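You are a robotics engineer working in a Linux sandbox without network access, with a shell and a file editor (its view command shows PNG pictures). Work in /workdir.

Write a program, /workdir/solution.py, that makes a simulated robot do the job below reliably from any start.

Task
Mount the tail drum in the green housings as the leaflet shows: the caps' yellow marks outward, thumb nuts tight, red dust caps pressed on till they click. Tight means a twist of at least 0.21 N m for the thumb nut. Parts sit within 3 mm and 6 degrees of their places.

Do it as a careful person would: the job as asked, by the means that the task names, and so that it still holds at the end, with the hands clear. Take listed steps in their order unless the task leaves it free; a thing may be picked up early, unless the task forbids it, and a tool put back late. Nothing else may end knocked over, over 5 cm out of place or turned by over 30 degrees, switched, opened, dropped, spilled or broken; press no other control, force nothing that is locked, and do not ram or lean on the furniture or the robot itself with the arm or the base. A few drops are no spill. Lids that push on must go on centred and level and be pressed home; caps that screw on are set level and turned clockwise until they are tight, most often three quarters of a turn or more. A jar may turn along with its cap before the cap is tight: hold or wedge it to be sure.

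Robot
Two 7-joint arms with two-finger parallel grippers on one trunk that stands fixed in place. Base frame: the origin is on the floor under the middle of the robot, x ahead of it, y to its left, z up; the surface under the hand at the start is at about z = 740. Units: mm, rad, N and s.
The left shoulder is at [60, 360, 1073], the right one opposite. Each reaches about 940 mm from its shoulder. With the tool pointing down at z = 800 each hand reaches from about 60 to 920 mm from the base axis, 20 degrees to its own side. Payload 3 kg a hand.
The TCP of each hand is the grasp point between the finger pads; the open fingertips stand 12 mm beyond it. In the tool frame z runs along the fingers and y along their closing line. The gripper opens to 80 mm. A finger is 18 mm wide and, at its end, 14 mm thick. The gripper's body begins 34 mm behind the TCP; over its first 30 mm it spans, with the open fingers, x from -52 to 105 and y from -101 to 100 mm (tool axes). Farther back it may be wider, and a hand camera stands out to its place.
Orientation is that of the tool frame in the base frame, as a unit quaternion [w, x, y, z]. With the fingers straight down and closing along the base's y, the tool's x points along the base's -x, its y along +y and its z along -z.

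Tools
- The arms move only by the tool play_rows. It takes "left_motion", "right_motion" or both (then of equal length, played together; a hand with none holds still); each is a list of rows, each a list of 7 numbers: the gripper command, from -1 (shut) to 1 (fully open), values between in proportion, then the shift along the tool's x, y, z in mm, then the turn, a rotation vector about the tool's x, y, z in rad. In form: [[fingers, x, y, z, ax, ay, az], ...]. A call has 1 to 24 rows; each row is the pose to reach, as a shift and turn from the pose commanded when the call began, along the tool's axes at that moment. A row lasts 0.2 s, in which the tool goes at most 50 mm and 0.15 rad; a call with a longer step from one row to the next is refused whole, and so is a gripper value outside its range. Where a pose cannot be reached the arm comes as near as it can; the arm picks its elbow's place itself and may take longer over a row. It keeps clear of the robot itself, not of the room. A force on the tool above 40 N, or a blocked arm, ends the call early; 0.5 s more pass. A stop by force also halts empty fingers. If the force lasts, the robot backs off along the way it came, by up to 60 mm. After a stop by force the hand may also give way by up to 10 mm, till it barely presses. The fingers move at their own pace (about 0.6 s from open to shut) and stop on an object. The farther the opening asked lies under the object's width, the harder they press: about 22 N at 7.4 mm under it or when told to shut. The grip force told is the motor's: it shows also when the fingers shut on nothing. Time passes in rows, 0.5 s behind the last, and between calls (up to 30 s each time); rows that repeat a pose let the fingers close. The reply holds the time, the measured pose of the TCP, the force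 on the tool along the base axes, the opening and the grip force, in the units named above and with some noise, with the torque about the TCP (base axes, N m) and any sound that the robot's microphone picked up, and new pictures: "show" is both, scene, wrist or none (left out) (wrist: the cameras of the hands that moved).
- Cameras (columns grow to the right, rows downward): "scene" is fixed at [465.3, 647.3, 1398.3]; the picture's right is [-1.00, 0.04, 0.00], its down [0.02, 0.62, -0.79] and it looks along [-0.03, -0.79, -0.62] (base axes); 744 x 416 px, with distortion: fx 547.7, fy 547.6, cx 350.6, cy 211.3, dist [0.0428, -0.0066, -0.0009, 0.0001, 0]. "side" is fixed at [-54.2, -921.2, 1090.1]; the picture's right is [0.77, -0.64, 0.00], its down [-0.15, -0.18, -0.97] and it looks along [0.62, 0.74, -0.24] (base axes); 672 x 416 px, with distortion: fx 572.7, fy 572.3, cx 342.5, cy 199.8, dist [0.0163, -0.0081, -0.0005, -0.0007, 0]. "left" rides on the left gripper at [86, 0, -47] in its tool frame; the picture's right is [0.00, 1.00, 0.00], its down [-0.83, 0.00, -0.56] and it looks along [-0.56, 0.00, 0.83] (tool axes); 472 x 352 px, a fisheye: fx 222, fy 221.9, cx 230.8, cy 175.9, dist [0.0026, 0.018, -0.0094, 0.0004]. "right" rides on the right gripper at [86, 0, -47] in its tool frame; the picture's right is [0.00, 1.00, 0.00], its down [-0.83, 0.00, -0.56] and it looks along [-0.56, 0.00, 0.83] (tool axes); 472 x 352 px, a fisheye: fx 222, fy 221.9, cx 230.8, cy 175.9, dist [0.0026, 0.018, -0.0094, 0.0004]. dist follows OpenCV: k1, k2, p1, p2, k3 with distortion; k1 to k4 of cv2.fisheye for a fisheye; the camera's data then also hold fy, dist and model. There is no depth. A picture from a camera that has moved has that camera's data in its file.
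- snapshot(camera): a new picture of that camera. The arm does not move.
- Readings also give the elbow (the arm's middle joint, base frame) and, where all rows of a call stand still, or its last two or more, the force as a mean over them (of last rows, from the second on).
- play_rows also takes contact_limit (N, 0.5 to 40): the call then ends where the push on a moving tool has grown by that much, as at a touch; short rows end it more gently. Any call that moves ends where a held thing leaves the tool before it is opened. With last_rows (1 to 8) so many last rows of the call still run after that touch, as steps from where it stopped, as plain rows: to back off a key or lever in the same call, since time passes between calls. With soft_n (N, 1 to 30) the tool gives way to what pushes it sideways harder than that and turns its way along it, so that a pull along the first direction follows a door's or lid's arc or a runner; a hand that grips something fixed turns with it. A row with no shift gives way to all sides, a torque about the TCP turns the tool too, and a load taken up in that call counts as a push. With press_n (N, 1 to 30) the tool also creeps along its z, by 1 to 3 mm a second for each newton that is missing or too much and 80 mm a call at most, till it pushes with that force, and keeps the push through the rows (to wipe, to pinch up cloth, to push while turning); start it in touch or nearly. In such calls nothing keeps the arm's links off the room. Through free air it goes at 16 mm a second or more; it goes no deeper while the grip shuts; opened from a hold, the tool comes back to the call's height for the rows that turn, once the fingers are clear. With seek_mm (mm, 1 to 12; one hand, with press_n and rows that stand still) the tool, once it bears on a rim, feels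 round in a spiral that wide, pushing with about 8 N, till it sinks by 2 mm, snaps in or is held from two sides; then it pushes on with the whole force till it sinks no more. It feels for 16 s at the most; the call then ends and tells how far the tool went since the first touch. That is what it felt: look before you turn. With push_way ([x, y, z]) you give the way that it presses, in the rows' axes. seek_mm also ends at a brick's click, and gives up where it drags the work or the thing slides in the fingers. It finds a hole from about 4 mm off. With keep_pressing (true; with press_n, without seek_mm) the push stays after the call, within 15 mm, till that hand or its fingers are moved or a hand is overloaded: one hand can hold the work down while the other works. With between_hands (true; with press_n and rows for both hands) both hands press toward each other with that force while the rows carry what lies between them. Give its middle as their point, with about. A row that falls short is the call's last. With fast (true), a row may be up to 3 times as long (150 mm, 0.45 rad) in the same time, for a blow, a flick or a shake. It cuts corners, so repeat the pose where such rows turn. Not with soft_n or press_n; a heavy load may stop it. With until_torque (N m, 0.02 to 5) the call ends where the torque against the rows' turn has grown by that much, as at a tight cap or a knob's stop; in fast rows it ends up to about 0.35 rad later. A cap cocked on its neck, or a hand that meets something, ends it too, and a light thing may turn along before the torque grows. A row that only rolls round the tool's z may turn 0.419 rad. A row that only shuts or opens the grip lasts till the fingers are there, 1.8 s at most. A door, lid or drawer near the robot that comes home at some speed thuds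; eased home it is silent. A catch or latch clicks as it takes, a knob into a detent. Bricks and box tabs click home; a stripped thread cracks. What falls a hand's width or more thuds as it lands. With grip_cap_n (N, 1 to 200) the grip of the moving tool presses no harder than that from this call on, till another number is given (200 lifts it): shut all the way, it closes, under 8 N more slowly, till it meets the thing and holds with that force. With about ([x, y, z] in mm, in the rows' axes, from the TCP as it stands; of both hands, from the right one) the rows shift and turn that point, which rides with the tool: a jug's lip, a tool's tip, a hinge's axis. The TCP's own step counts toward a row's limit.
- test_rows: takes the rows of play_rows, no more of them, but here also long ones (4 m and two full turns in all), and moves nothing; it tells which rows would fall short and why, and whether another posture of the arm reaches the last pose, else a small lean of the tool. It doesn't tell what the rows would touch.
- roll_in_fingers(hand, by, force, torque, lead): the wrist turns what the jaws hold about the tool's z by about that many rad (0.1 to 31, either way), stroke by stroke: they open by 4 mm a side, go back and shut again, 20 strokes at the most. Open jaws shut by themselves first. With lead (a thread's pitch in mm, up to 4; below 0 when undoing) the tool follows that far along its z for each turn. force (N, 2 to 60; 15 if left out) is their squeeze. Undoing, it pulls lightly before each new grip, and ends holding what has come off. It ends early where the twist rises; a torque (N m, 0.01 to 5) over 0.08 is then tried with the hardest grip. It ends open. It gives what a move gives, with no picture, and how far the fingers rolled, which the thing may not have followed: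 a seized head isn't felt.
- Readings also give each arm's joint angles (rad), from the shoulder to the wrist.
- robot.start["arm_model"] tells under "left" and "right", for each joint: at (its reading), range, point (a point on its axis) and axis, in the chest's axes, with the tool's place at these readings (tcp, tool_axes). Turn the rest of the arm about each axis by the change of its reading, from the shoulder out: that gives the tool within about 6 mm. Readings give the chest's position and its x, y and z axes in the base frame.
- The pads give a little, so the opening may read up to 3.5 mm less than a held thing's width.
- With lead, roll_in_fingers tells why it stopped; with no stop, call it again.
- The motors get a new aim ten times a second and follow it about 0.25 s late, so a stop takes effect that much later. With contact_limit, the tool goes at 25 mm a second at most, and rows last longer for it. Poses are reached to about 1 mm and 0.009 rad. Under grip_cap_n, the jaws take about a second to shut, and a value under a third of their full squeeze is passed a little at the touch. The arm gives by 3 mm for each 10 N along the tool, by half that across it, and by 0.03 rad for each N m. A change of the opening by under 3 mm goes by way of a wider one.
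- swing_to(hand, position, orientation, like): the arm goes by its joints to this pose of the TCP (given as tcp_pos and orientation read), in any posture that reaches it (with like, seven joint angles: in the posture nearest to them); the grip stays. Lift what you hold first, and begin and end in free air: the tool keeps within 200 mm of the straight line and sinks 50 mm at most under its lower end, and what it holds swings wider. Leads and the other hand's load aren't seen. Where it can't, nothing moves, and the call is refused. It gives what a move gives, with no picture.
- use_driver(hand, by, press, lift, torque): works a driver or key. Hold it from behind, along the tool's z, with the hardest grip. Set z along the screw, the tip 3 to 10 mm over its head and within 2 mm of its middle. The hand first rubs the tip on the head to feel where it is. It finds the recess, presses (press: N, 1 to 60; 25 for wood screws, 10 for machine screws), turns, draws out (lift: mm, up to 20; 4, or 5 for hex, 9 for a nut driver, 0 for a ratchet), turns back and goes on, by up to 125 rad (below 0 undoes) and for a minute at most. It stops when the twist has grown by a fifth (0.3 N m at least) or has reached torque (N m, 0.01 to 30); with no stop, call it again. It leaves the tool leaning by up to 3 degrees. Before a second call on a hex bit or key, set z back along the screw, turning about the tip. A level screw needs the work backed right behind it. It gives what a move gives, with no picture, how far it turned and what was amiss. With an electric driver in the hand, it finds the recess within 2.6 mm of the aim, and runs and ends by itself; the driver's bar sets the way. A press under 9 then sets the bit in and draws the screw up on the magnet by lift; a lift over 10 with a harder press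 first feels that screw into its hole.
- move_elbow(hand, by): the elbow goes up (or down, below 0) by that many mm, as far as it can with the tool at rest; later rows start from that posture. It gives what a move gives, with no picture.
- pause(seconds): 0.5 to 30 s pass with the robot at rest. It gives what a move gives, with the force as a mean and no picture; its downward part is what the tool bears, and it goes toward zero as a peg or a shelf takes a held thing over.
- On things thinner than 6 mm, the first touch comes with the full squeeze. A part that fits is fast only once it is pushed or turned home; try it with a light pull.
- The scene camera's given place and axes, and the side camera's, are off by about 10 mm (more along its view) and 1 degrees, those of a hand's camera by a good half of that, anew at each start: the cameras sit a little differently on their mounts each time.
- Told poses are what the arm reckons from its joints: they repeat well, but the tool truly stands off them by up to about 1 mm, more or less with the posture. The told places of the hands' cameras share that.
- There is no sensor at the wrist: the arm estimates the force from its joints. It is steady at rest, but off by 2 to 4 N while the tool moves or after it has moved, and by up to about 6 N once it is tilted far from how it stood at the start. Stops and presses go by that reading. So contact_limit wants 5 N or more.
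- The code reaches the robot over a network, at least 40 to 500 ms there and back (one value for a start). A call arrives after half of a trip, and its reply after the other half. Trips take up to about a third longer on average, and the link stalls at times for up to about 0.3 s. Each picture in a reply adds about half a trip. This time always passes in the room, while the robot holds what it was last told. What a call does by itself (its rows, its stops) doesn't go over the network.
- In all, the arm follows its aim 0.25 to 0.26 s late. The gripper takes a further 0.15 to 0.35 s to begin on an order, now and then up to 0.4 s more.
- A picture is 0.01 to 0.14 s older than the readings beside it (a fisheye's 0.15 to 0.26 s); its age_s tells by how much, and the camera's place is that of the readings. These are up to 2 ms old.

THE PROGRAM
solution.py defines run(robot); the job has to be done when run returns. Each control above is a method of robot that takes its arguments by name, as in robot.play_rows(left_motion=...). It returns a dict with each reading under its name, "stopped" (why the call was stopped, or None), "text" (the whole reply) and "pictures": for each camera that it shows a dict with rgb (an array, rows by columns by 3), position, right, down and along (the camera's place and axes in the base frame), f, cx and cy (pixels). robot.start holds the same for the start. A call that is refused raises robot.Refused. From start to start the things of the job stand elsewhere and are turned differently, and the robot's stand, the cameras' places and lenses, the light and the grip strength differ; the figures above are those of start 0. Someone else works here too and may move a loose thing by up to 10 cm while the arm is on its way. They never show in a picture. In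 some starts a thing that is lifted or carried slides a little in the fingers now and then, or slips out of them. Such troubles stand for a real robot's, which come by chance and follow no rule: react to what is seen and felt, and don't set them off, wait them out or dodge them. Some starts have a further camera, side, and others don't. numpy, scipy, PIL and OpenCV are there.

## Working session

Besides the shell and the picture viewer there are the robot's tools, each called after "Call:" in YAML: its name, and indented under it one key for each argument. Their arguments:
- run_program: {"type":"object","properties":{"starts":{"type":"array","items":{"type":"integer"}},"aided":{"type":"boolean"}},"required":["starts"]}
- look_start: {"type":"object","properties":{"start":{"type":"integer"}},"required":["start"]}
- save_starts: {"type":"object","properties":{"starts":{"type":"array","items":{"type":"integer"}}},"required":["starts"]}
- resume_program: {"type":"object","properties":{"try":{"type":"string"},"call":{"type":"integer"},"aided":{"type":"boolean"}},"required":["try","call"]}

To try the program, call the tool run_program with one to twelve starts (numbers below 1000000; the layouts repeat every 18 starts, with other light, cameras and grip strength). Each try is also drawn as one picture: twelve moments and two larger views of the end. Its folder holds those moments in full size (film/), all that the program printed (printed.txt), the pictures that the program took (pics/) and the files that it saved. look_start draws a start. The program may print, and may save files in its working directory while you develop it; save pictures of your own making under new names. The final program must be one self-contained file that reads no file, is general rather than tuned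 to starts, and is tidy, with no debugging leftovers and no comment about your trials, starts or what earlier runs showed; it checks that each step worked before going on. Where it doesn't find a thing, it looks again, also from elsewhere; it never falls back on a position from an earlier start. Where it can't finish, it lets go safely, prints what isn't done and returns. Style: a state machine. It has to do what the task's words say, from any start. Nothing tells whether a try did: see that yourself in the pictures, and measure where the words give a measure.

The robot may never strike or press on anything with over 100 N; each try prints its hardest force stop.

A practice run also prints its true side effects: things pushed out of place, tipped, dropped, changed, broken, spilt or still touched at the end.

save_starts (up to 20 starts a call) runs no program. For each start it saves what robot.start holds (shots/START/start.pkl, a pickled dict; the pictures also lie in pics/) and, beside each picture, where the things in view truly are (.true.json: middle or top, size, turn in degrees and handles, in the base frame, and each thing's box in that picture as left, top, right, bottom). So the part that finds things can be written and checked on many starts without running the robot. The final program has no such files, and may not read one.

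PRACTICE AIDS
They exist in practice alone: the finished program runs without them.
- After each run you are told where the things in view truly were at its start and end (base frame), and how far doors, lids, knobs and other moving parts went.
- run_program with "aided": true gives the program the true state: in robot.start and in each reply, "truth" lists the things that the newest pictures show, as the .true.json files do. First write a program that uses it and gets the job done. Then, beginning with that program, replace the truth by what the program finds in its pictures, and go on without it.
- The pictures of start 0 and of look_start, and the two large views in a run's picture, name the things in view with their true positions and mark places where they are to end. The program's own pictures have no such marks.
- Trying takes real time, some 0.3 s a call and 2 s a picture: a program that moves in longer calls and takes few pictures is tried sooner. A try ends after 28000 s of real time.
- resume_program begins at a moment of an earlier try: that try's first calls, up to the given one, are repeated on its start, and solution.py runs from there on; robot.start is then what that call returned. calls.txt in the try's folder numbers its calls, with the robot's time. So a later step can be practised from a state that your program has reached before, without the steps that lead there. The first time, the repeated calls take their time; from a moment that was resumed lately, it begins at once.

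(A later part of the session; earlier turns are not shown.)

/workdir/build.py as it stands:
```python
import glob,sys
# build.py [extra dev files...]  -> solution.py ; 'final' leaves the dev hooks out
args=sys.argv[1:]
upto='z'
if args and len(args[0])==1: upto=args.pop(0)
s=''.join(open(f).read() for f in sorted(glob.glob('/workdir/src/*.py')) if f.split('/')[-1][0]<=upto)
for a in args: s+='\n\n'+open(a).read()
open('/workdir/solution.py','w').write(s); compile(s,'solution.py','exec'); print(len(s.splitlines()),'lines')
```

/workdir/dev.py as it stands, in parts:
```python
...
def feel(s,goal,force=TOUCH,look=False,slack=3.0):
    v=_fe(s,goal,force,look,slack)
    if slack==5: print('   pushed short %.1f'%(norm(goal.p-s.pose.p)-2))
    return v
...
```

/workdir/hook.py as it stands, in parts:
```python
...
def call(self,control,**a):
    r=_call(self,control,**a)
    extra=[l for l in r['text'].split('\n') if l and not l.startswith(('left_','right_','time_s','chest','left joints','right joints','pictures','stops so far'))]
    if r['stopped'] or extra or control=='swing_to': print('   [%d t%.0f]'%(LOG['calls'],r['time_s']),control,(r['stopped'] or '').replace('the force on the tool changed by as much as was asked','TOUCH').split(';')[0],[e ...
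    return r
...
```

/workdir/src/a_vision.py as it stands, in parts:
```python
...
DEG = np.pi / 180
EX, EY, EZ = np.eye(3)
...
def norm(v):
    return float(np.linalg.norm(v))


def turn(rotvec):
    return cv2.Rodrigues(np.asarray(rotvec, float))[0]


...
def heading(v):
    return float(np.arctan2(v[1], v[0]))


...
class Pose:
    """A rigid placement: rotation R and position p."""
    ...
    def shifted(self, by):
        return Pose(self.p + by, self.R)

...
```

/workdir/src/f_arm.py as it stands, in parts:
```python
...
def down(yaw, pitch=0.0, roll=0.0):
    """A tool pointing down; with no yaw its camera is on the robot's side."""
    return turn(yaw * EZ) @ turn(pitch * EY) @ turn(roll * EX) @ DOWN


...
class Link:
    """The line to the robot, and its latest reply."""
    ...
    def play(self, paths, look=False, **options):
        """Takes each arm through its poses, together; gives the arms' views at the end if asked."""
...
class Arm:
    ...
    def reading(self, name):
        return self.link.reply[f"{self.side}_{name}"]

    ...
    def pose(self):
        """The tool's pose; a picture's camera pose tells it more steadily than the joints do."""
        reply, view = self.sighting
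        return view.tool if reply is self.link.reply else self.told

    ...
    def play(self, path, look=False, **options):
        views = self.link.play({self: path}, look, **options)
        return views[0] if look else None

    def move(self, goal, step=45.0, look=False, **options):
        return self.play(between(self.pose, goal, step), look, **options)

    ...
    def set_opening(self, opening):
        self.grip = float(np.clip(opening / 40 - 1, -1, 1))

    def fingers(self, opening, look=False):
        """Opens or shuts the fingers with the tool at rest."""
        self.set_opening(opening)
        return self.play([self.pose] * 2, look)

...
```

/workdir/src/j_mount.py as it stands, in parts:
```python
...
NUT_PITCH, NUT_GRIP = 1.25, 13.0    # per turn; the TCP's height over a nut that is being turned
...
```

Call:
resume_program:
  try: "027_start40"
  call: 379

```text
start 40: the program ran to its end; ended at 1265 s after 83 calls; force stops 0; side effects: none; picture: runs/036_start40/film.png
truly, at the start (base frame, mm): tail drum middle [514.0, 255.0, 768.0], turned -93.0 degrees; drum shaft middle [400.0, -90.0, 768.0], turned -90.0 degrees; brass spacer middle [477.0, 114.0, 753.0], turned 161.0 degrees; ball bearing middle [423.0, 139.0, 760.0], turned 6.0 degrees; end disc middle [360.0, 156.0, 779.0], turned -118.0 degrees; housing cap middle [625.0, 191.0, 763.0], turned 121.0 degrees; brass spacer middle [357.0, -353.0, 753.0], turned 36.0 degrees; ball bearing middle [574.0, -281.0, 760.0], turned 101.0 degrees; end disc middle [429.0, -318.0, 780.0], turned -119.0 degrees; housing cap middle [585.0, -392.0, 763.0], turned -9.0 degrees; dust cap middle [463.0, -108.0, 748.0], turned 86.0 degrees; thumb nut middle [686.0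, 289.0, 747.0], turned 75.0 degrees; thumb nut middle [334.0, 97.0, 747.0], turned 95.0 degrees; dust cap middle [738.0, -310.0, 748.0], turned 83.0 degrees; thumb nut middle [336.0, -245.0, 747.0], turned 12.0 degrees; thumb nut middle [661.0, -102.0, 747.0], turned -95.0 degrees
truly, at the end (base frame, mm): tail drum middle [559.0, -30.0, 783.0], turned -90.0 degrees; brass spacer middle [559.0, -80.0, 783.0], turned -90.0 degrees; ball bearing middle [560.0, -101.0, 784.0], turned -90.0 degrees; end disc middle [559.0, 53.0, 783.0], turned -90.0 degrees; housing cap middle [559.0, 46.0, 807.0], turned 90.0 degrees; brass spacer middle [559.0, 21.0, 783.0], turned -90.0 degrees; end disc middle [560.0, -113.0, 784.0], turned -90.0 degrees; housing cap middle [559.0, -106.0, 807.0], turned -90.0 degrees; dust cap middle [463.0, -108.0, 748.0], turned 86.0 degrees; thumb nut middle [513.0, 46.0, 813.0], turned 10.0 degrees; thumb nut middle [605.0, 47.0, 813.0], turned 34.0 degrees; dust cap middle [738.0, -310.0, 748.0], turned 83.0 degrees; thumb nut middle [336.0, -245.0, 747.0], turned 12.0 degrees; thumb nut middle [661.0, -102.0, 747.0], turned -95.0 degrees; bearing bed middle [559.0, -30.0, 781.0], turned -90.0 degrees; drum cradle middle [399.0, -30.0, 755.0], turned -90.0 degrees
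```

```bash
cd /workdir && cut -c1-220 runs/036_start40/printed.txt | grep -v "^ *$" | grep -v "TOUCH \["
```

```text
top 37 z829.40 w 37.2 grip 0.2 F [0.4, 0.1, 0.5] T [0.08, 0.14, 0.07] 
  down z820.00 w 37.2 grip 0.1 F [1.1, 1.1, 1.4] T [0.03, 0.08, -0.07] 
  still z819.80 w 37.2 grip 0.0 F [0.9, 1.1, 1.6] T [0.06, 0.06, -0.08] 
  still z819.80 w 37.2 grip 0.2 F [0.6, 0.8, 1.7] T [0.1, 0.05, -0.08] 
  up z828.80 w 37.2 grip 0.1 F [-0.2, 1.6, 0.4] T [-0.01, -0.03, -0.11] 
  still z828.70 w 37.2 grip 0.1 F [-0.4, 1.7, 1.3] T [-0.03, -0.06, -0.09] 
top 0 z829.10 w 26.8 grip 21.0 F [1.7, 3.5, 1.0] T [0.17, 0.25, 0.07] 
  down z826.40 w 26.8 grip 20.8 F [-1.9, 5.5, 13.8] T [0.18, 0.25, 0.1] 
  still z826.40 w 26.8 grip 20.9 F [-1.3, 5.6, 12.8] T [0.16, 0.28, 0.13] 
  still z826.30 w 26.8 grip 21.0 F [-0.6, 5.5, 12.6] T [0.12, 0.29, 0.07] 
  up z826.50 w 26.8 grip 20.6 F [5.3, 2.5, 2.0] T [-0.09, 0.1, 0.08] 
  still z826.50 w 26.8 grip 21.0 F [5.2, 2.2, 1.9] T [-0.06, 0.09, 0.08] 
top 37 z829.40 w 36.8 grip 0.0 F [1.4, 1.2, 1.2] T [-0.08, 0.19, 0.01] 
  down z819.90 w 36.8 grip 0.1 F [0.5, 1.6, 1.6] T [-0.12, 0.08, 0.04] 
  still z820.00 w 36.8 grip 0.1 F [0.2, 2.2, 1.4] T [-0.16, 0.05, 0.04] 
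  still z820.00 w 36.8 grip 0.0 F [0.8, 1.8, 1.9] T [-0.09, 0.1, 0.06] 
  up z829.60 w 36.8 grip 0.0 F [0.1, 1.1, 0.6] T [-0.02, 0.17, -0.16] 
  still z829.30 w 36.8 grip 0.1 F [0.0, 0.7, 1.4] T [0.03, 0.17, -0.14] 
top 0 z830.30 w 26.8 grip 20.3 F [1.4, 4.5, 2.6] T [-0.01, 0.26, -0.05] 
  down z826.40 w 27.0 grip 21.3 F [-1.1, 7.5, 11.7] T [-0.03, 0.19, 0.0] 
  still z826.40 w 26.8 grip 21.5 F [0.0, 6.5, 10.5] T [0.0, 0.21, 0.04] 
  still z826.40 w 26.8 grip 21.0 F [-0.4, 8.1, 11.8] T [-0.18, 0.3, 0.06] 
  up z826.50 w 26.8 grip 20.8 F [5.5, 3.7, 1.2] T [-0.16, 0.19, -0.01] 
  still z826.50 w 26.8 grip 20.6 F [5.5, 3.7, 1.3] T [-0.16, 0.18, -0.02] 
['12', '10*', '12*', '14', '12*', '14', '12*', '14']
```

```bash
cd /workdir && cat > exp10.py <<'E'
def main(robot):
    L=Link(robot); a=L.arms[0]; a.set_opening(37)
    def spin(by,step=0.05,**k):
        p=a.pose; n=int(abs(by)/step+.99) or 1
        a.play([p@Pose(R=turn(by*i/n*EZ)) for i in range(1,n+1)],**k)
    xy=a.pose.p[:2]
    spin(-(2*np.pi-121*DEG),0.4)
    def show(tag):
        r=L.reply; print(tag,'z%.2f'%a.pose.p[2],'w',a.width,'grip',r['left_grip_force'],'F',r['left_ft_force'],'T',r['left_torque'],(r['stopped'] or '')[:30])
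    for z,cap in ((825,200),(831,200),(825,10)):
        a.fingers(37); a.move(Pose([*xy,834],down(0)),step=5); a.move(Pose([*xy,z],down(0)),step=5); a.set_opening(0); a.play([a.pose]*9,grip_cap_n=cap); show('top %d'%z)
        for k in range(8):
            p=a.pose; a.play([p.shifted(-2*EZ)]*3); show('  down %d'%(2*k+2))
            if a.pose.p[2]<(819.5 if z<826 else 826.8): break
    a.fingers(37); a.move(a.pose.shifted(40*EZ),step=10)
E
python build.py hook.py exp10.py
```

```text
2249 lines
```

Call:
resume_program:
  try: "027_start40"
  call: 379

```text
start 40: the program ran to its end; ended at 1206 s after 32 calls; force stops 0; side effects: none; picture: runs/037_start40/film.png
truly, at the start (base frame, mm): tail drum middle [514.0, 255.0, 768.0], turned -93.0 degrees; drum shaft middle [400.0, -90.0, 768.0], turned -90.0 degrees; brass spacer middle [477.0, 114.0, 753.0], turned 161.0 degrees; ball bearing middle [423.0, 139.0, 760.0], turned 6.0 degrees; end disc middle [360.0, 156.0, 779.0], turned -118.0 degrees; housing cap middle [625.0, 191.0, 763.0], turned 121.0 degrees; brass spacer middle [357.0, -353.0, 753.0], turned 36.0 degrees; ball bearing middle [574.0, -281.0, 760.0], turned 101.0 degrees; end disc middle [429.0, -318.0, 780.0], turned -119.0 degrees; housing cap middle [585.0, -392.0, 763.0], turned -9.0 degrees; dust cap middle [463.0, -108.0, 748.0], turned 86.0 degrees; thumb nut middle [686.0, 289.0, 747.0], turned 75.0 degrees; thumb nut middle [334.0, 97.0, 747.0], turned 95.0 degrees; dust cap middle [738.0, -310.0, 748.0], turned 83.0 degrees; thumb nut middle [336.0, -245.0, 747.0], turned 12.0 degrees; thumb nut middle [661.0, -102.0, 747.0], turned -95.0 degrees
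truly, at the end (base frame, mm): tail drum middle [559.0, -30.0, 783.0], turned -90.0 degrees; brass spacer middle [559.0, -81.0, 783.0], turned -90.0 degrees; ball bearing middle [559.0, -102.0, 784.0], turned -90.0 degrees; end disc middle [559.0, 53.0, 783.0], turned -90.0 degrees; housing cap middle [559.0, 45.0, 807.0], turned 90.0 degrees; brass spacer middle [559.0, 21.0, 783.0], turned -90.0 degrees; end disc middle [560.0, -114.0, 784.0], turned -90.0 degrees; housing cap middle [559.0, -107.0, 807.0], turned -90.0 degrees; dust cap middle [463.0, -108.0, 748.0], turned 86.0 degrees; thumb nut middle [513.0, 46.0, 813.0], turned 10.0 degrees; thumb nut middle [605.0, 46.0, 813.0], turned 33.0 degrees; dust cap middle [738.0, -310.0, 748.0], turned 83.0 degrees; thumb nut middle [336.0, -245.0, 747.0], turned 12.0 degrees; thumb nut middle [661.0, -102.0, 747.0], turned -95.0 degrees; bearing bed middle [559.0, -30.0, 781.0], turned -90.0 degrees; drum cradle middle [399.0, -30.0, 755.0], turned -90.0 degrees
```

```bash
cd /workdir && cut -c1-220 runs/037_start40/printed.txt | grep -v "^ *$" | grep -v "TOUCH \["
```

```text
top 825 z825.00 w 27.0 grip 20.8 F [0.7, 1.5, 0.4] T [-0.01, 0.16, 0.04] 
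  down 2 z825.00 w 27.0 grip 20.1 F [-0.2, 1.5, 4.0] T [0.06, 0.15, 0.04] 
  down 4 z825.00 w 27.0 grip 21.2 F [-2.7, 2.9, 9.6] T [0.2, 0.19, -0.03] 
  down 6 z824.30 w 27.0 grip 20.5 F [-3.6, 3.1, 12.4] T [0.21, 0.11, 0.03] 
  down 8 z822.90 w 27.0 grip 21.1 F [-2.5, 4.5, 12.6] T [0.1, 0.21, 0.05] 
  down 10 z821.40 w 27.2 grip 20.9 F [-1.2, 4.3, 14.9] T [0.08, 0.14, 0.06] 
  down 12 z820.20 w 27.2 grip 21.4 F [-1.7, 4.8, 13.9] T [0.07, 0.15, -0.02] 
  down 14 z817.90 w 27.2 grip 20.8 F [-1.8, 4.3, 13.5] T [0.3, 0.19, -0.24] 
top 831 z830.50 w 26.8 grip 21.2 F [0.2, 4.6, 0.3] T [-0.07, 0.2, -0.03] 
  down 2 z830.40 w 26.8 grip 21.4 F [-1.5, 6.8, 4.6] T [-0.11, 0.21, -0.06] 
  down 4 z830.20 w 26.8 grip 20.7 F [-3.3, 7.4, 8.5] T [0.0, 0.22, -0.04] 
  down 6 z830.10 w 26.8 grip 20.8 F [-4.2, 7.1, 10.4] T [0.08, 0.19, -0.06] 
  down 8 z828.40 w 26.8 grip 20.7 F [-0.8, 6.6, 11.6] T [0.11, 0.24, -0.09] 
  down 10 z826.40 w 26.8 grip 21.7 F [-1.9, 7.2, 13.4] T [0.09, 0.12, -0.1] 
top 825 z824.90 w 27.2 grip 10.7 F [-0.1, 2.1, 2.2] T [0.06, 0.01, -0.05] 
  down 2 z824.90 w 27.2 grip 10.3 F [0.8, 1.8, 5.6] T [0.12, 0.13, -0.1] 
  down 4 z824.60 w 27.2 grip 10.5 F [-2.5, 2.8, 9.6] T [0.11, 0.04, -0.08] 
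  down 6 z822.40 w 27.2 grip 10.4 F [-0.1, 1.4, 7.3] T [0.13, 0.11, -0.05] 
  down 8 z821.80 w 27.2 grip 10.3 F [-0.5, 2.8, 11.3] T [0.1, 0.08, 0.01] 
  down 10 z818.90 w 27.2 grip 10.6 F [-0.1, 2.7, 8.9] T [0.04, 0.09, -0.02] 
```

```bash
cd /workdir && cat > exp10.py <<'E'
def main(robot):
    L=Link(robot); a=L.arms[0]; a.set_opening(37)
    def nut():
        r=robot.snapshot(camera='left'); ns=[t for t in r.get('truth',[]) if 'nut' in t['name']]
        t=min(ns,key=lambda t:norm(np.array(t['centre'][:2])-a.pose.p[:2])); return t
    def show(tag):
        r=L.reply; t=nut(); print(tag,'t%.0f'%r['time_s'],'p',a.pose.p,'yaw %.1f'%(heading(-a.pose.R[:,0])/DEG),'w',a.width,'grip',r['left_grip_force'],'F',r['left_ft_force'],'NUT',t['yaw'],t['centre'][2],'STOP' if r['stopped'] else '')
        return bool(r['stopped'])
    def spin(by,step=0.05,**k):
        p=a.pose; n=int(abs(by)/step+.99) or 1
        a.play([p@Pose(R=turn(by*i/n*EZ)) for i in range(1,n+1)],**k)
    xy=a.pose.p[:2]
    def back(j7=1.4,z=826.5):
        a.fingers(37); spin(a.reading('joint angles')[6]-j7,0.4); spin(0.1); a.move(Pose([*xy,z],down(heading(-a.pose.R[:,0]))))
    show('start')
    back(); a.fingers(0); spin(2.6,0.15); show('grip')
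    back(0.9)
    for n in (15,22,30):
        a.fingers(37); a.move(Pose([*xy,837],down(18*DEG)),step=5); a.fingers(20); a.feel(Pose([*xy,828],a.pose.R)); show('touch')
        p=a.pose; a.play([p]*12+[p@Pose(R=turn(0.1*i*EZ)) for i in range(1,9)],press_n=n); show('top %d'%n)
        a.move(Pose([*xy,837],a.pose.R),step=5)
    for n in (15,25):
        a.fingers(37); a.move(Pose([*xy,828],down(18*DEG)),step=5); a.fingers(0)
        p=a.pose; a.play([p]*3+[p@Pose(R=turn(0.1*i*EZ)) for i in range(1,7)],press_n=n); show('step %d'%n)
    a.fingers(37); a.move(a.pose.shifted(40*EZ),step=10)
E
python build.py hook.py exp10.py
```

```text
2259 lines
```

Call:
resume_program:
  try: "027_start40"
  call: 376
  aided: true

```text
start 40: the program ran to its end; ended at 1180 s after 40 calls; force stops 1, the hardest at 40 N; side effects: none; picture: runs/038_start40/film.png
truly, at the start (base frame, mm): tail drum middle [514.0, 255.0, 768.0], turned -93.0 degrees; drum shaft middle [400.0, -90.0, 768.0], turned -90.0 degrees; brass spacer middle [477.0, 114.0, 753.0], turned 161.0 degrees; ball bearing middle [423.0, 139.0, 760.0], turned 6.0 degrees; end disc middle [360.0, 156.0, 779.0], turned -118.0 degrees; housing cap middle [625.0, 191.0, 763.0], turned 121.0 degrees; brass spacer middle [357.0, -353.0, 753.0], turned 36.0 degrees; ball bearing middle [574.0, -281.0, 760.0], turned 101.0 degrees; end disc middle [429.0, -318.0, 780.0], turned -119.0 degrees; housing cap middle [585.0, -392.0, 763.0], turned -9.0 degrees; dust cap middle [463.0, -108.0, 748.0], turned 86.0 degrees; thumb nut middle [686.0, 289.0, 747.0], turned 75.0 degrees; thumb nut middle [334.0, 97.0, 747.0], turned 95.0 degrees; dust cap middle [738.0, -310.0, 748.0], turned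 83.0 degrees; thumb nut middle [336.0, -245.0, 747.0], turned 12.0 degrees; thumb nut middle [661.0, -102.0, 747.0], turned -95.0 degrees
truly, at the end (base frame, mm): tail drum middle [559.0, -29.0, 783.0], turned -90.0 degrees; brass spacer middle [559.0, -80.0, 783.0], turned -89.0 degrees; ball bearing middle [559.0, -101.0, 784.0], turned -90.0 degrees; end disc middle [558.0, 54.0, 783.0], turned -90.0 degrees; housing cap middle [559.0, 46.0, 807.0], turned 90.0 degrees; brass spacer middle [558.0, 22.0, 783.0], turned -90.0 degrees; end disc middle [560.0, -113.0, 784.0], turned -89.0 degrees; housing cap middle [559.0, -106.0, 807.0], turned -89.0 degrees; dust cap middle [463.0, -108.0, 748.0], turned 86.0 degrees; thumb nut middle [512.0, 46.0, 813.0], turned 10.0 degrees; thumb nut middle [604.0, 47.0, 813.0], turned 36.0 degrees; dust cap middle [738.0, -310.0, 748.0], turned 83.0 degrees; thumb nut middle [336.0, -245.0, 747.0], turned 12.0 degrees; thumb nut middle [661.0, -102.0, 747.0], turned -95.0 degrees; bearing bed middle [559.0, -29.0, 781.0], turned -90.0 degrees; drum cradle middle [399.0, -30.0, 755.0], turned -90.0 degrees
```

```bash
cd /workdir && cut -c1-220 runs/038_start40/printed.txt | grep -v "^ *$" | grep -v "TOUCH \["
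```

```text
start t1126 p [604.7  45.1 827.2] yaw 109.1 w 36.8 grip 0.1 F [1.4, 0.7, 0.8] NUT 167.0 814.0 
grip t1138 p [604.1  45.2 827. ] yaw -132.0 w 26.8 grip 20.7 F [-3.0, 4.2, 4.1] NUT 36.0 813.0 
touch t1150 p [605.1  44.9 833. ] yaw 17.9 w 19.6 grip 0.1 F [1.2, 2.1, 1.2] NUT 36.0 813.0 STOP
top 15 t1155 p [607.3  42.5 833. ] yaw -27.8 w 19.6 grip 0.0 F [3.3, -1.6, 13.3] NUT 36.0 813.0 
touch t1164 p [603.2  45.8 833. ] yaw 17.7 w 19.6 grip 0.1 F [0.1, 1.2, 1.5] NUT 36.0 813.0 STOP
top 22 t1169 p [605.1  43.3 832.8] yaw -28.0 w 19.6 grip 0.0 F [-1.7, -0.3, 20.7] NUT 36.0 813.0 
touch t1176 p [603.3  46.2 829.2] yaw 17.9 w 26.6 grip 21.4 F [-2.0, -1.3, 3.6] NUT 36.0 813.0 
   [38 t1178] play_rows stopped in row 6 (left hand): the force on the tool passed its limit at 40 N (the readings are from after the stop) []
top 30 t1178 p [605.5  46.8 820.4] yaw 18.2 w 27.0 grip 20.2 F [2.6, -1.1, 2.1] NUT 36.0 813.0 STOP
   [40 t1180] play_rows stopped in row 4 (left hand): the held thing left the tool []
Traceback (most recent call last):
  File "solution.py", line 2230, in run
    try: globals().get('main',_run)(LOG['robot'])
         ~~~~~~~~~~~~~~~~~~~~~~~~~~^^^^^^^^^^^^^^
  File "solution.py", line 2255, in main
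    a.move(Pose([*xy,837],a.pose.R),step=5)
    ~~~~~~^^^^^^^^^^^^^^^^^^^^^^^^^^^^^^^^^
  File "solution.py", line 1002, in move
    return self.play(between(self.pose, goal, step), look, **options)
           ~~~~~~~~~^^^^^^^^^^^^^^^^^^^^^^^^^^^^^^^^^^^^^^^^^^^^^^^^^
  File "solution.py", line 998, in play
    views = self.link.play({self: path}, look, **options)
  File "solution.py", line 833, in play
    raise Trouble(f"a move was {self.reply['stopped']}")
<run_path>.Trouble: a move was stopped in row 4 (left hand): the held thing left the tool; the commanded pose is now the measured one
```

```bash
cd /workdir && python - <<'E'
s=open('exp10.py').read()
s=s[:s.index("    for n in (15,22,30)")]+'''    def up():
        a.move(a.pose.shifted(16*EZ),step=5); a.fingers(37); a.move(Pose([*xy,838],down(18*DEG)),step=5)
    for n in (30,30):
        up(); a.fingers(20); a.feel(Pose([*xy,828],a.pose.R)); show('touch')
        p=a.pose; a.play([p]*12+[p@Pose(R=turn(0.1*i*EZ)) for i in range(1,9)],press_n=n); show('top %d'%n)
    for n in (15,22):
        up(); a.move(Pose([*xy,828],down(18*DEG)),step=5); a.fingers(0)
        p=a.pose; a.play([p]*3+[p@Pose(R=turn(0.1*i*EZ)) for i in range(1,7)],press_n=n); show('step %d'%n); a.fingers(37)
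    for k in range(3):
        up(); back(); a.fingers(60); a.set_opening(0); spin(3.6,1.2,fast=True); show('hit'); a.fingers(37)
    a.move(a.pose.shifted(40*EZ),step=10)
'''
open('exp10.py','w').write(s)
E
python build.py hook.py exp10.py
```

```text
2262 lines
```

Call:
resume_program:
  try: "027_start40"
  call: 376
  aided: true

```text
start 40: the program ran to its end; ended at 1202 s after 57 calls; force stops 2, the hardest at 40 N; side effects: none; picture: runs/039_start40/film.png
truly, at the start (base frame, mm): tail drum middle [514.0, 255.0, 768.0], turned -93.0 degrees; drum shaft middle [400.0, -90.0, 768.0], turned -90.0 degrees; brass spacer middle [477.0, 114.0, 753.0], turned 161.0 degrees; ball bearing middle [423.0, 139.0, 760.0], turned 6.0 degrees; end disc middle [360.0, 156.0, 779.0], turned -118.0 degrees; housing cap middle [625.0, 191.0, 763.0], turned 121.0 degrees; brass spacer middle [357.0, -353.0, 753.0], turned 36.0 degrees; ball bearing middle [574.0, -281.0, 760.0], turned 101.0 degrees; end disc middle [429.0, -318.0, 780.0], turned -119.0 degrees; housing cap middle [585.0, -392.0, 763.0], turned -9.0 degrees; dust cap middle [463.0, -108.0, 748.0], turned 86.0 degrees; thumb nut middle [686.0, 289.0, 747.0], turned 75.0 degrees; thumb nut middle [334.0, 97.0, 747.0], turned 95.0 degrees; dust cap middle [738.0, -310.0, 748.0], turned 83.0 degrees; thumb nut middle [336.0, -245.0, 747.0], turned 12.0 degrees; thumb nut middle [661.0, -102.0, 747.0], turned -95.0 degrees
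truly, at the end (base frame, mm): tail drum middle [559.0, -30.0, 783.0], turned -90.0 degrees; end disc middle [559.0, 53.0, 783.0], turned -90.0 degrees; housing cap middle [559.0, 45.0, 807.0], turned 90.0 degrees; brass spacer middle [559.0, 21.0, 783.0], turned -90.0 degrees; end disc middle [560.0, -114.0, 784.0], turned -90.0 degrees; housing cap middle [559.0, -106.0, 807.0], turned -90.0 degrees; dust cap middle [463.0, -108.0, 748.0], turned 86.0 degrees; thumb nut middle [513.0, 46.0, 813.0], turned 10.0 degrees; thumb nut middle [605.0, 46.0, 813.0], turned 34.0 degrees; dust cap middle [738.0, -310.0, 748.0], turned 83.0 degrees; thumb nut middle [336.0, -245.0, 747.0], turned 12.0 degrees; thumb nut middle [661.0, -102.0, 747.0], turned -95.0 degrees; bearing bed middle [559.0, -30.0, 781.0], turned -90.0 degrees; drum cradle middle [399.0, -30.0, 755.0], turned -90.0 degrees; leaflet middle [845.0, -25.0, 873.0], turned -82.0 degrees; steel roller middle [402.0, -545.0, 775.0], turned 0.0 degrees
```

```bash
cd /workdir && cut -c1-220 runs/039_start40/printed.txt | grep -v "^ *$" | grep -v "TOUCH \["
```

```text
start t1126 p [604.7  45.1 827.2] yaw 109.1 w 36.8 grip 0.1 F [1.4, 0.7, 0.8] NUT 167.0 814.0 
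grip t1138 p [604.   45.1 826.2] yaw -132.2 w 27.2 grip 20.7 F [-2.9, 3.7, 2.3] NUT 36.0 813.0 
touch t1151 p [604.4  45.4 833.1] yaw 17.7 w 20.0 grip 0.1 F [1.8, 1.8, 1.4] NUT 36.0 813.0 STOP
top 30 t1156 p [603.   41.6 832.8] yaw -27.7 w 18.4 grip 0.1 F [-11.8, 0.5, 28.4] NUT 35.0 813.0 
   [27 t1163] play_rows stopped in row 2 (left hand): the force on the tool passed its limit at 40 N (the readings are from after the stop) []
touch t1165 p [604.5  44.9 832.8] yaw 18.1 w 20.0 grip 0.1 F [1.3, 1.1, 0.5] NUT 35.0 813.0 STOP
   [31 t1169] play_rows stopped in row 17 (left hand): the force on the tool passed its limit at 40 N (the readings are from after the stop) []
top 30 t1169 p [604.9  42.9 832.9] yaw 3.2 w 19.8 grip 0.0 F [-0.7, 1.7, 4.5] NUT 35.0 813.0 STOP
step 15 t1178 p [606.3  45.1 821.1] yaw -16.3 w 27.2 grip 20.9 F [1.2, 2.1, 9.6] NUT 35.0 813.0 
step 22 t1189 p [607.1  44.7 818. ] yaw -16.1 w 27.6 grip 20.8 F [-2.8, 6.6, 20.0] NUT 34.0 813.0 
Traceback (most recent call last):
  File "solution.py", line 2230, in run
    try: globals().get('main',_run)(LOG['robot'])
         ~~~~~~~~~~~~~~~~~~~~~~~~~~^^^^^^^^^^^^^^
  File "solution.py", line 2261, in main
    up(); back(); a.fingers(60); a.set_opening(0); spin(3.6,1.2,fast=True); show('hit'); a.fingers(37)
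                                                   ~~~~^^^^^^^^^^^^^^^^^^^
  File "solution.py", line 2245, in spin
    a.play([p@Pose(R=turn(by*i/n*EZ)) for i in range(1,n+1)],**k)
    ~~~~~~^^^^^^^^^^^^^^^^^^^^^^^^^^^^^^^^^^^^^^^^^^^^^^^^^^^^^^^
  File "solution.py", line 998, in play
    views = self.link.play({self: path}, look, **options)
  File "solution.py", line 829, in play
    self.call("play_rows", **motions, **show, **options)
    ~~~~~~~~~^^^^^^^^^^^^^^^^^^^^^^^^^^^^^^^^^^^^^^^^^^^
  File "solution.py", line 2171, in call
    r=_call(self,control,**a)
  File "solution.py", line 816, in call
    self.reply = self.ask(control, **arguments)
                 ~~~~~~~~^^^^^^^^^^^^^^^^^^^^^^
  File "solution.py", line 813, in ask
    raise Trouble(f"the robot refused a call: {refusal}") from None
<run_path>.Trouble: the robot refused a call: row 1 steps farther than a row can; nothing moved
```

```bash
cd /workdir && python - <<'E'
s=open('exp10.py').read()
s=s[:s.index("    def up():")]+'''    def low(z,step,hit=False):
        a.fingers(35); a.move(Pose([*xy,z],down(23*DEG)),step=5)
        if hit: a.set_opening(0); p=a.pose; a.play([p]+[p@Pose(R=turn(0.2*i*EZ)) for i in range(1,5)])
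        else: a.fingers(0); spin(0.82,step)
        show('z %d step %.2f hit %d'%(z,step,hit))
    a.move(Pose([*xy,827],down(23*DEG)),step=5)
    low(827,0.41); low(827,0.41); low(821,0.2); low(821,0.41); low(821,0.41); low(821,0.41,True); low(821,0.41,True)
    a.fingers(37); a.move(Pose([*xy,826.5],a.pose.R),step=5)
    for tq in (0.21,0.23,0.42):
        r=L.call('roll_in_fingers',hand='left',by=3,force=60,torque=tq,lead=NUT_PITCH); a.set_opening(37); show('roll %.2f'%tq); a.move(Pose([*xy,826.5],a.pose.R),step=5)
    a.move(a.pose.shifted(40*EZ),step=10)
'''
open('exp10.py','w').write(s)
E
python build.py hook.py exp10.py
```

```text
2262 lines
```

Call:
resume_program:
  try: "027_start40"
  call: 376
  aided: true

```text
start 40: the program ran to its end; ended at 1242 s after 58 calls; force stops 0; side effects: none; picture: runs/040_start40/film.png
truly, at the start (base frame, mm): tail drum middle [514.0, 255.0, 768.0], turned -93.0 degrees; drum shaft middle [400.0, -90.0, 768.0], turned -90.0 degrees; brass spacer middle [477.0, 114.0, 753.0], turned 161.0 degrees; ball bearing middle [423.0, 139.0, 760.0], turned 6.0 degrees; end disc middle [360.0, 156.0, 779.0], turned -118.0 degrees; housing cap middle [625.0, 191.0, 763.0], turned 121.0 degrees; brass spacer middle [357.0, -353.0, 753.0], turned 36.0 degrees; ball bearing middle [574.0, -281.0, 760.0], turned 101.0 degrees; end disc middle [429.0, -318.0, 780.0], turned -119.0 degrees; housing cap middle [585.0, -392.0, 763.0], turned -9.0 degrees; dust cap middle [463.0, -108.0, 748.0], turned 86.0 degrees; thumb nut middle [686.0, 289.0, 747.0], turned 75.0 degrees; thumb nut middle [334.0, 97.0, 747.0], turned 95.0 degrees; dust cap middle [738.0, -310.0, 748.0], turned 83.0 degrees; thumb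 nut middle [336.0, -245.0, 747.0], turned 12.0 degrees; thumb nut middle [661.0, -102.0, 747.0], turned -95.0 degrees
truly, at the end (base frame, mm): tail drum middle [559.0, -30.0, 783.0], turned -90.0 degrees; brass spacer middle [559.0, -81.0, 783.0], turned -90.0 degrees; end disc middle [559.0, 53.0, 783.0], turned -90.0 degrees; housing cap middle [559.0, 45.0, 807.0], turned 90.0 degrees; brass spacer middle [559.0, 21.0, 783.0], turned -90.0 degrees; end disc middle [560.0, -114.0, 784.0], turned -90.0 degrees; housing cap middle [559.0, -106.0, 807.0], turned -90.0 degrees; dust cap middle [463.0, -108.0, 748.0], turned 86.0 degrees; thumb nut middle [513.0, 46.0, 813.0], turned 10.0 degrees; thumb nut middle [605.0, 46.0, 813.0], turned 31.0 degrees; dust cap middle [738.0, -310.0, 748.0], turned 83.0 degrees; thumb nut middle [336.0, -245.0, 747.0], turned 12.0 degrees; thumb nut middle [661.0, -102.0, 747.0], turned -95.0 degrees; bearing bed middle [559.0, -30.0, 781.0], turned -90.0 degrees; leaflet middle [845.0, -25.0, 873.0], turned -82.0 degrees; drum cradle middle [399.0, -30.0, 755.0], turned -90.0 degrees
```

```bash
cd /workdir && d=$(ls -d runs/* | tail -1); echo $d; cut -c1-220 $d/printed.txt | grep -v "^ *$" | grep -v "TOUCH \["
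```

```text
runs/040_start40
start t1126 p [604.7  45.1 827.2] yaw 109.1 w 36.8 grip 0.1 F [1.4, 0.7, 0.8] NUT 167.0 814.0 
grip t1138 p [604.1  45.2 827. ] yaw -132.0 w 26.8 grip 20.7 F [-3.0, 4.2, 4.1] NUT 36.0 813.0 
z 827 step 0.41 hit 0 t1149 p [604.8  45.1 827.3] yaw -24.0 w 26.8 grip 21.2 F [1.5, 0.8, 1.4] NUT 36.0 813.0 
z 827 step 0.41 hit 0 t1155 p [604.8  45.4 826.7] yaw -24.2 w 26.8 grip 21.1 F [1.3, 1.2, 1.1] NUT 34.0 813.0 
z 821 step 0.20 hit 0 t1162 p [605.1  45.2 820.8] yaw -23.9 w 27.2 grip 20.9 F [1.3, 2.1, 0.9] NUT 34.0 813.0 
z 821 step 0.41 hit 0 t1168 p [604.7  45.4 821. ] yaw -24.1 w 27.2 grip 21.0 F [-0.3, 5.4, 1.1] NUT 32.0 813.0 
z 821 step 0.41 hit 0 t1174 p [604.4  45.6 821.7] yaw -24.0 w 27.2 grip 21.1 F [2.1, 1.5, 2.6] NUT 32.0 813.0 
z 821 step 0.41 hit 1 t1179 p [604.7  45.5 820.5] yaw -22.7 w 27.2 grip 21.4 F [-0.1, 1.5, 1.4] NUT 32.0 813.0 
z 821 step 0.41 hit 1 t1185 p [605.2  45.3 820.8] yaw -23.0 w 27.2 grip 20.8 F [1.6, 4.9, 1.4] NUT 32.0 813.0 
   [49 t1200] roll_in_fingers the twist at the wrist rose to the torque asked for ['fingers rolled: 0.035', 'strokes: 2']
roll 0.21 t1200 p [604.8  45.6 826.8] yaw -29.3 w 41.6 grip 0.0 F [0.1, 1.1, 2.1] NUT 32.0 813.0 STOP
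   [52 t1212] roll_in_fingers  ['fingers rolled: 3.002', 'strokes: 2']
roll 0.23 t1212 p [602.8  46.5 827.3] yaw 159.0 w 42.0 grip 0.0 F [0.5, 1.5, 1.6] NUT 31.0 813.0 
   [55 t1239] roll_in_fingers  ['fingers rolled: 3.002', 'strokes: 3']
roll 0.42 t1239 p [604.6  45.7 827. ] yaw 167.0 w 42.0 grip 0.1 F [0.8, 0.0, 0.7] NUT 31.0 813.0 
```

```bash
cd /workdir && for d in runs/027*; do echo "$(basename $d): $(grep -h 'pushed short\|find v.* bearing\|find v.* drum' $d/printed.txt | sed 's/ *pushed short/ S/; s/ *find v[0-9]* //; s/bearing//; s/  */ /g' | tr '\n' ';' | cut -c1-600)"; done; grep -n "TROUBLE\|STATE\|stock\|AGAIN\|pick\|truth" runs/027_start42/printed.txt | cut -c1-330 | tail -50
```

```text
027_start36: drum [ 0.32 1.51 -1.63] 0.55; S 0.6;left [0.11 0.17 0.05] 0.67; S -0.6;right [ 0.09 -0.42 0.07] 0.54;
027_start40: drum [-0.09 2.61 -1.5 ] 0.60; S 1.9;left [0.05 1.69 0.08] 0.58; S 1.7;left [0.01 1.3 0.08] 0.59; S 1.9;left [-0.01 1.32 0.05] 0.60; S 1.2;left [0.11 1.47 0.06] 0.61; S 1.6;left [-0.03 1.33 0.03] 0.60; S 1.9;left [0.01 1.27 0.1 ] 0.61; S 1.8;left [0.09 1.27 0.09] 0.60; S 1.6;left [-0.06 1.17 0.1 ] 0.60; S -0.6;right [ 0.1 -0.5 0.11] 0.58;
027_start41: drum [ 0.07 2.32 -1.15] 0.65; S 0.6;left [0.27 0.24 0.13] 0.59; S 0.5;right [ 0. -0.51 0.1 ] 0.60;
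027_start42: 
027_start43: drum [ 0.01 2.11 -1.22] 0.67; S 0.2;left [-0.2 0.35 0.08] 0.65; S 1.0;right [-0.07 -0.54 0.11] 0.59;
027_start45: drum None 0.33;drum None 0.35;drum None 0.39;drum [ 0.13 1.56 -1.77] 0.42; S -0.7;left [0.04 0.11 0.15] 0.61; S 1.5;right [-0.02 -0.4 0.08] 0.50;
027_start46: drum [ 0.01 1.27 -1.65] 0.54; S -0.4;left [-0.05 0.48 0.1 ] 0.64; S 1.8;right [-0.02 -0.26 0.07] 0.61;
027_start47: drum [ 0.14 1.99 -1.25] 0.62; S 1.2;left [-0.07 0.34 0.13] 0.67; S -1.0;right [ 0.05 -0.33 0.09] 0.58;
027_start50: drum [ 0.28 1.54 -1.62] 0.56; S -1.0;left [-0.03 0.23 0.01] 0.69; S 1.6;right [ 0.09 -0.54 0.02] 0.68;
027_start52: drum [ 0.18 1.85 -1.59] 0.54; S -1.2;left [0. 0.32 0.12] 0.67; S 1.1;right [ 0.12 -0.43 0.09] 0.60;
46:STATE RINGS t337 call 152 j [[-0.2, 0.3, 0.6], [0.4, 0.4, -0.3]]
48:pick right bearing cost 0.1 True [268.42  -8.89 760.3 ] moved [-1.08  0.29  0.18] merit 0.49 w 39.0 [ 1.37 -0.   -0.06] t353
54:STATE RINGS t378 call 174 j [[-0.2, 0.4, 0.6], [0.7, 0.1, -0.5]]
58:AGAIN bearing [ 559.99 -498.59  759.99] -> None
59:TROUBLE While putting on the spacers and bearings: a bearing is not where it was. t404 call 189 views 96
60:   truth drum(510,-3,987|0,98) shaft(508,-3,986|180,89) spacer(459,-2,986|180,132) bearing(531,504,760|-4,145) disc(376,331,780|-91,0) cap(279,357,763|-180,0) spacer(567,-3,986|0,88) bearing(439,-2,986|0,94) disc(334,-268,780|-112,0) cap(469,-163,763|-1,0) cap(484,250,748|7,0) nut(484,290,747|-169,0) nut(636,76,747|29,0) cap(
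61:STATE RECOVER t404 call 189 j [[-0.2, 0.4, 0.6], [-0.1, 0.2, -0.1]]
62:stock [506.73  70.98 784.22] disc(376,330,779)0.61 disc(332,-268,779)0.51 cap(279,355,739)0.59 cap(467,-162,740)0.55 nut(483,289,747)0.71 nut(634,75,747)0.53 nut(528,-156,747)0.52 nut(620,23,747)0.49 dust cap(483,249,748)0.66 dust cap(621,-75,748)0.57 bearing(705,-69,760)0.28
63:STATE RINGS t418 call 194 j [[-0.5, 0.3, 0.4], [0.1, -0.4, 0.1]]
65:AGAIN bearing [705.77 -69.22 760.03] -> None
66:TROUBLE While putting on the spacers and bearings: a bearing is not where it was. t430 call 201 views 104
67:   truth drum(510,187,987|0,98) shaft(508,187,987|180,89) spacer(459,188,986|180,134) bearing(531,504,760|-4,145) disc(376,331,780|-91,0) cap(279,357,763|-180,0) spacer(567,187,987|0,87) bearing(439,188,986|0,94) disc(334,-268,780|-112,0) cap(469,-163,763|-1,0) cap(484,250,748|7,0) nut(484,290,747|-169,0) nut(636,76,747|29,0)
68:STATE RECOVER t430 call 201 j [[-0.5, 0.3, 0.4], [0.2, 0.8, 0.4]]
69:stock [506.78  71.   784.18] disc(376,330,779)0.61 disc(332,-268,779)0.51 cap(279,355,739)0.59 cap(467,-162,740)0.55 nut(483,289,747)0.71 nut(634,75,747)0.53 nut(528,-156,747)0.52 nut(620,23,747)0.49 dust cap(483,249,748)0.66 dust cap(621,-75,748)0.57 bearing(490,479,760)0.28
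70:STATE RINGS t445 call 207 j [[-0.5, 0.3, 0.4], [-0.4, -0.3, 0.6]]
72:TROUBLE While putting on the spacers and bearings: no bearing is seen within reach. t445 call 208 views 109
73:   truth drum(509,187,987|0,98) shaft(508,187,987|180,89) spacer(458,187,986|180,134) bearing(531,504,760|-4,145) disc(376,331,780|-91,0) cap(279,357,763|-180,0) spacer(567,186,987|0,87) bearing(439,187,986|0,95) disc(334,-268,780|-112,0) cap(469,-163,763|-1,0) cap(484,250,748|7,0) nut(484,290,747|-169,0) nut(636,76,747|29,0)
74:STATE RECOVER t445 call 208 j [[-0.5, 0.3, 0.4], [-0.4, -0.3, 0.6]]
75:stock [506.55  71.15 784.12] disc(376,330,779)0.61 disc(332,-268,779)0.51 cap(279,355,739)0.59 cap(467,-162,740)0.55 nut(483,289,747)0.71 nut(634,75,747)0.53 nut(528,-156,747)0.52 nut(620,23,747)0.49 dust cap(483,249,748)0.66 dust cap(621,-75,748)0.57 bearing(233,373,760)0.25
76:STATE RINGS t458 call 212 j [[-0.5, 0.3, 0.4], [-0.3, -0.7, 0.6]]
84:pick right bearing cost 10.5 False [233.43 373.12 760.  ] moved [0. 0. 0.] merit 0.25 w 49.2 None t469
87:pick right bearing cost 11.4 False [233.43 373.12 760.  ] moved [0. 0. 0.] merit 0.25 w 49.2 None t469
90:pick right bearing cost 11.8 False [233.43 373.12 760.  ] moved [0. 0. 0.] merit 0.25 w 49.2 None t469
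93:pick right bearing cost 13.9 False [233.43 373.12 760.  ] moved [0. 0. 0.] merit 0.25 w 49.2 None t469
96:pick right bearing cost 14.8 False [233.43 373.12 760.  ] moved [0. 0. 0.] merit 0.25 w 49.2 None t469
99:pick right bearing cost 13.4 False [233.43 373.12 760.  ] moved [0. 0. 0.] merit 0.25 w 49.2 None t469
102:pick right bearing cost 14.5 False [233.43 373.12 760.  ] moved [0. 0. 0.] merit 0.25 w 49.2 None t469
105:pick right bearing cost 15.7 False [233.43 373.12 760.  ] moved [0. 0. 0.] merit 0.25 w 49.2 None t469
108:pick right bearing cost 16.2 False [233.43 373.12 760.  ] moved [0. 0. 0.] merit 0.25 w 49.2 None t469
111:pick right bearing cost 16.5 False [233.43 373.12 760.  ] moved [0. 0. 0.] merit 0.25 w 49.2 None t469
112:TROUBLE While putting on the spacers and bearings: no bearing could be taken. t469 call 238 views 114
113:   truth drum(509,611,989|0,98) shaft(507,611,989|180,89) spacer(458,611,988|180,134) bearing(531,504,760|-4,145) disc(376,331,780|-91,0) cap(279,357,763|-180,0) spacer(567,611,989|0,86) bearing(438,612,988|0,95) disc(334,-268,780|-112,0) cap(469,-163,763|-1,0) cap(484,250,748|7,0) nut(484,290,747|-169,0) nut(636,76,747|29,0
114:STATE RECOVER t469 call 238 j [[-0.9, 0.7, 0.0], [-0.4, -0.6, 0.1]]
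115:stock [506.64  71.65 784.12] disc(376,330,779)0.61 disc(332,-268,779)0.51 cap(279,355,739)0.59 cap(467,-162,740)0.55 nut(483,289,747)0.71 nut(634,75,747)0.53 nut(528,-156,747)0.52 nut(620,23,747)0.49 dust cap(483,249,748)0.66 dust cap(621,-75,748)0.57 bearing(234,348,760)0.27
116:STATE RINGS t486 call 242 j [[-0.9, 0.7, 0.0], [-0.4, -0.5, 0.6]]
124:pick right bearing cost 12.8 False [234.9  348.66 760.05] moved [0. 0. 0.] merit 0.27 w 49.2 None t492
127:pick right bearing cost 13.6 False [234.9  348.66 760.05] moved [0. 0. 0.] merit 0.27 w 49.2 None t492
130:pick right bearing cost 13.1 False [234.9  348.66 760.05] moved [0. 0. 0.] merit 0.27 w 49.2 None t492
133:pick right bearing cost 13.6 False [234.9  348.66 760.05] moved [0. 0. 0.] merit 0.27 w 49.2 None t492
136:pick right bearing cost 14.0 False [234.9  348.66 760.05] moved [0. 0. 0.] merit 0.27 w 49.2 None t492
139:pick right bearing cost 14.3 False [234.9  348.66 760.05] moved [0. 0. 0.] merit 0.27 w 49.2 None t492
142:pick right bearing cost 17.4 False [234.9  348.66 760.05] moved [0. 0. 0.] merit 0.27 w 49.2 None t492
145:pick right bearing cost 17.6 False [234.9  348.66 760.05] moved [0. 0. 0.] merit 0.27 w 49.2 None t492
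148:pick right bearing cost 17.7 False [234.9  348.66 760.05] moved [0. 0. 0.] merit 0.27 w 49.2 None t492
151:pick right bearing cost 18.3 False [234.9  348.66 760.05] moved [0. 0. 0.] merit 0.27 w 49.2 None t492
152:TROUBLE While putting on the spacers and bearings: no bearing could be taken. t492 call 267 views 119
153:   truth drum(509,611,989|0,98) shaft(507,611,989|180,89) spacer(458,612,988|180,134) bearing(531,504,760|-4,145) disc(376,331,780|-91,0) cap(279,357,763|-180,0) spacer(567,611,989|0,85) bearing(438,612,988|0,95) disc(334,-268,780|-112,0) cap(469,-163,763|-1,0) cap(484,250,748|7,0) nut(484,290,747|-169,0) nut(636,76,747|29,0
154:STATE FINISH t492 call 267 j [[-0.9, 0.7, 0.0], [-0.4, -0.6, 0.1]]
156:TROUBLE While letting go and clearing the hands: there is no room to set the drum down. t527 call 281 views 125
157:   truth drum(643,356,836|-60,7) shaft(642,357,835|120,179) spacer(617,400,835|120,134) bearing(531,504,760|-4,145) disc(376,331,780|-91,0) cap(279,357,763|-180,0) spacer(671,306,835|-60,172) bearing(607,417,835|-60,179) disc(334,-268,780|-112,0) cap(469,-163,763|-1,0) cap(484,250,748|7,0) nut(484,290,747|-169,0) nut(636,76,
```

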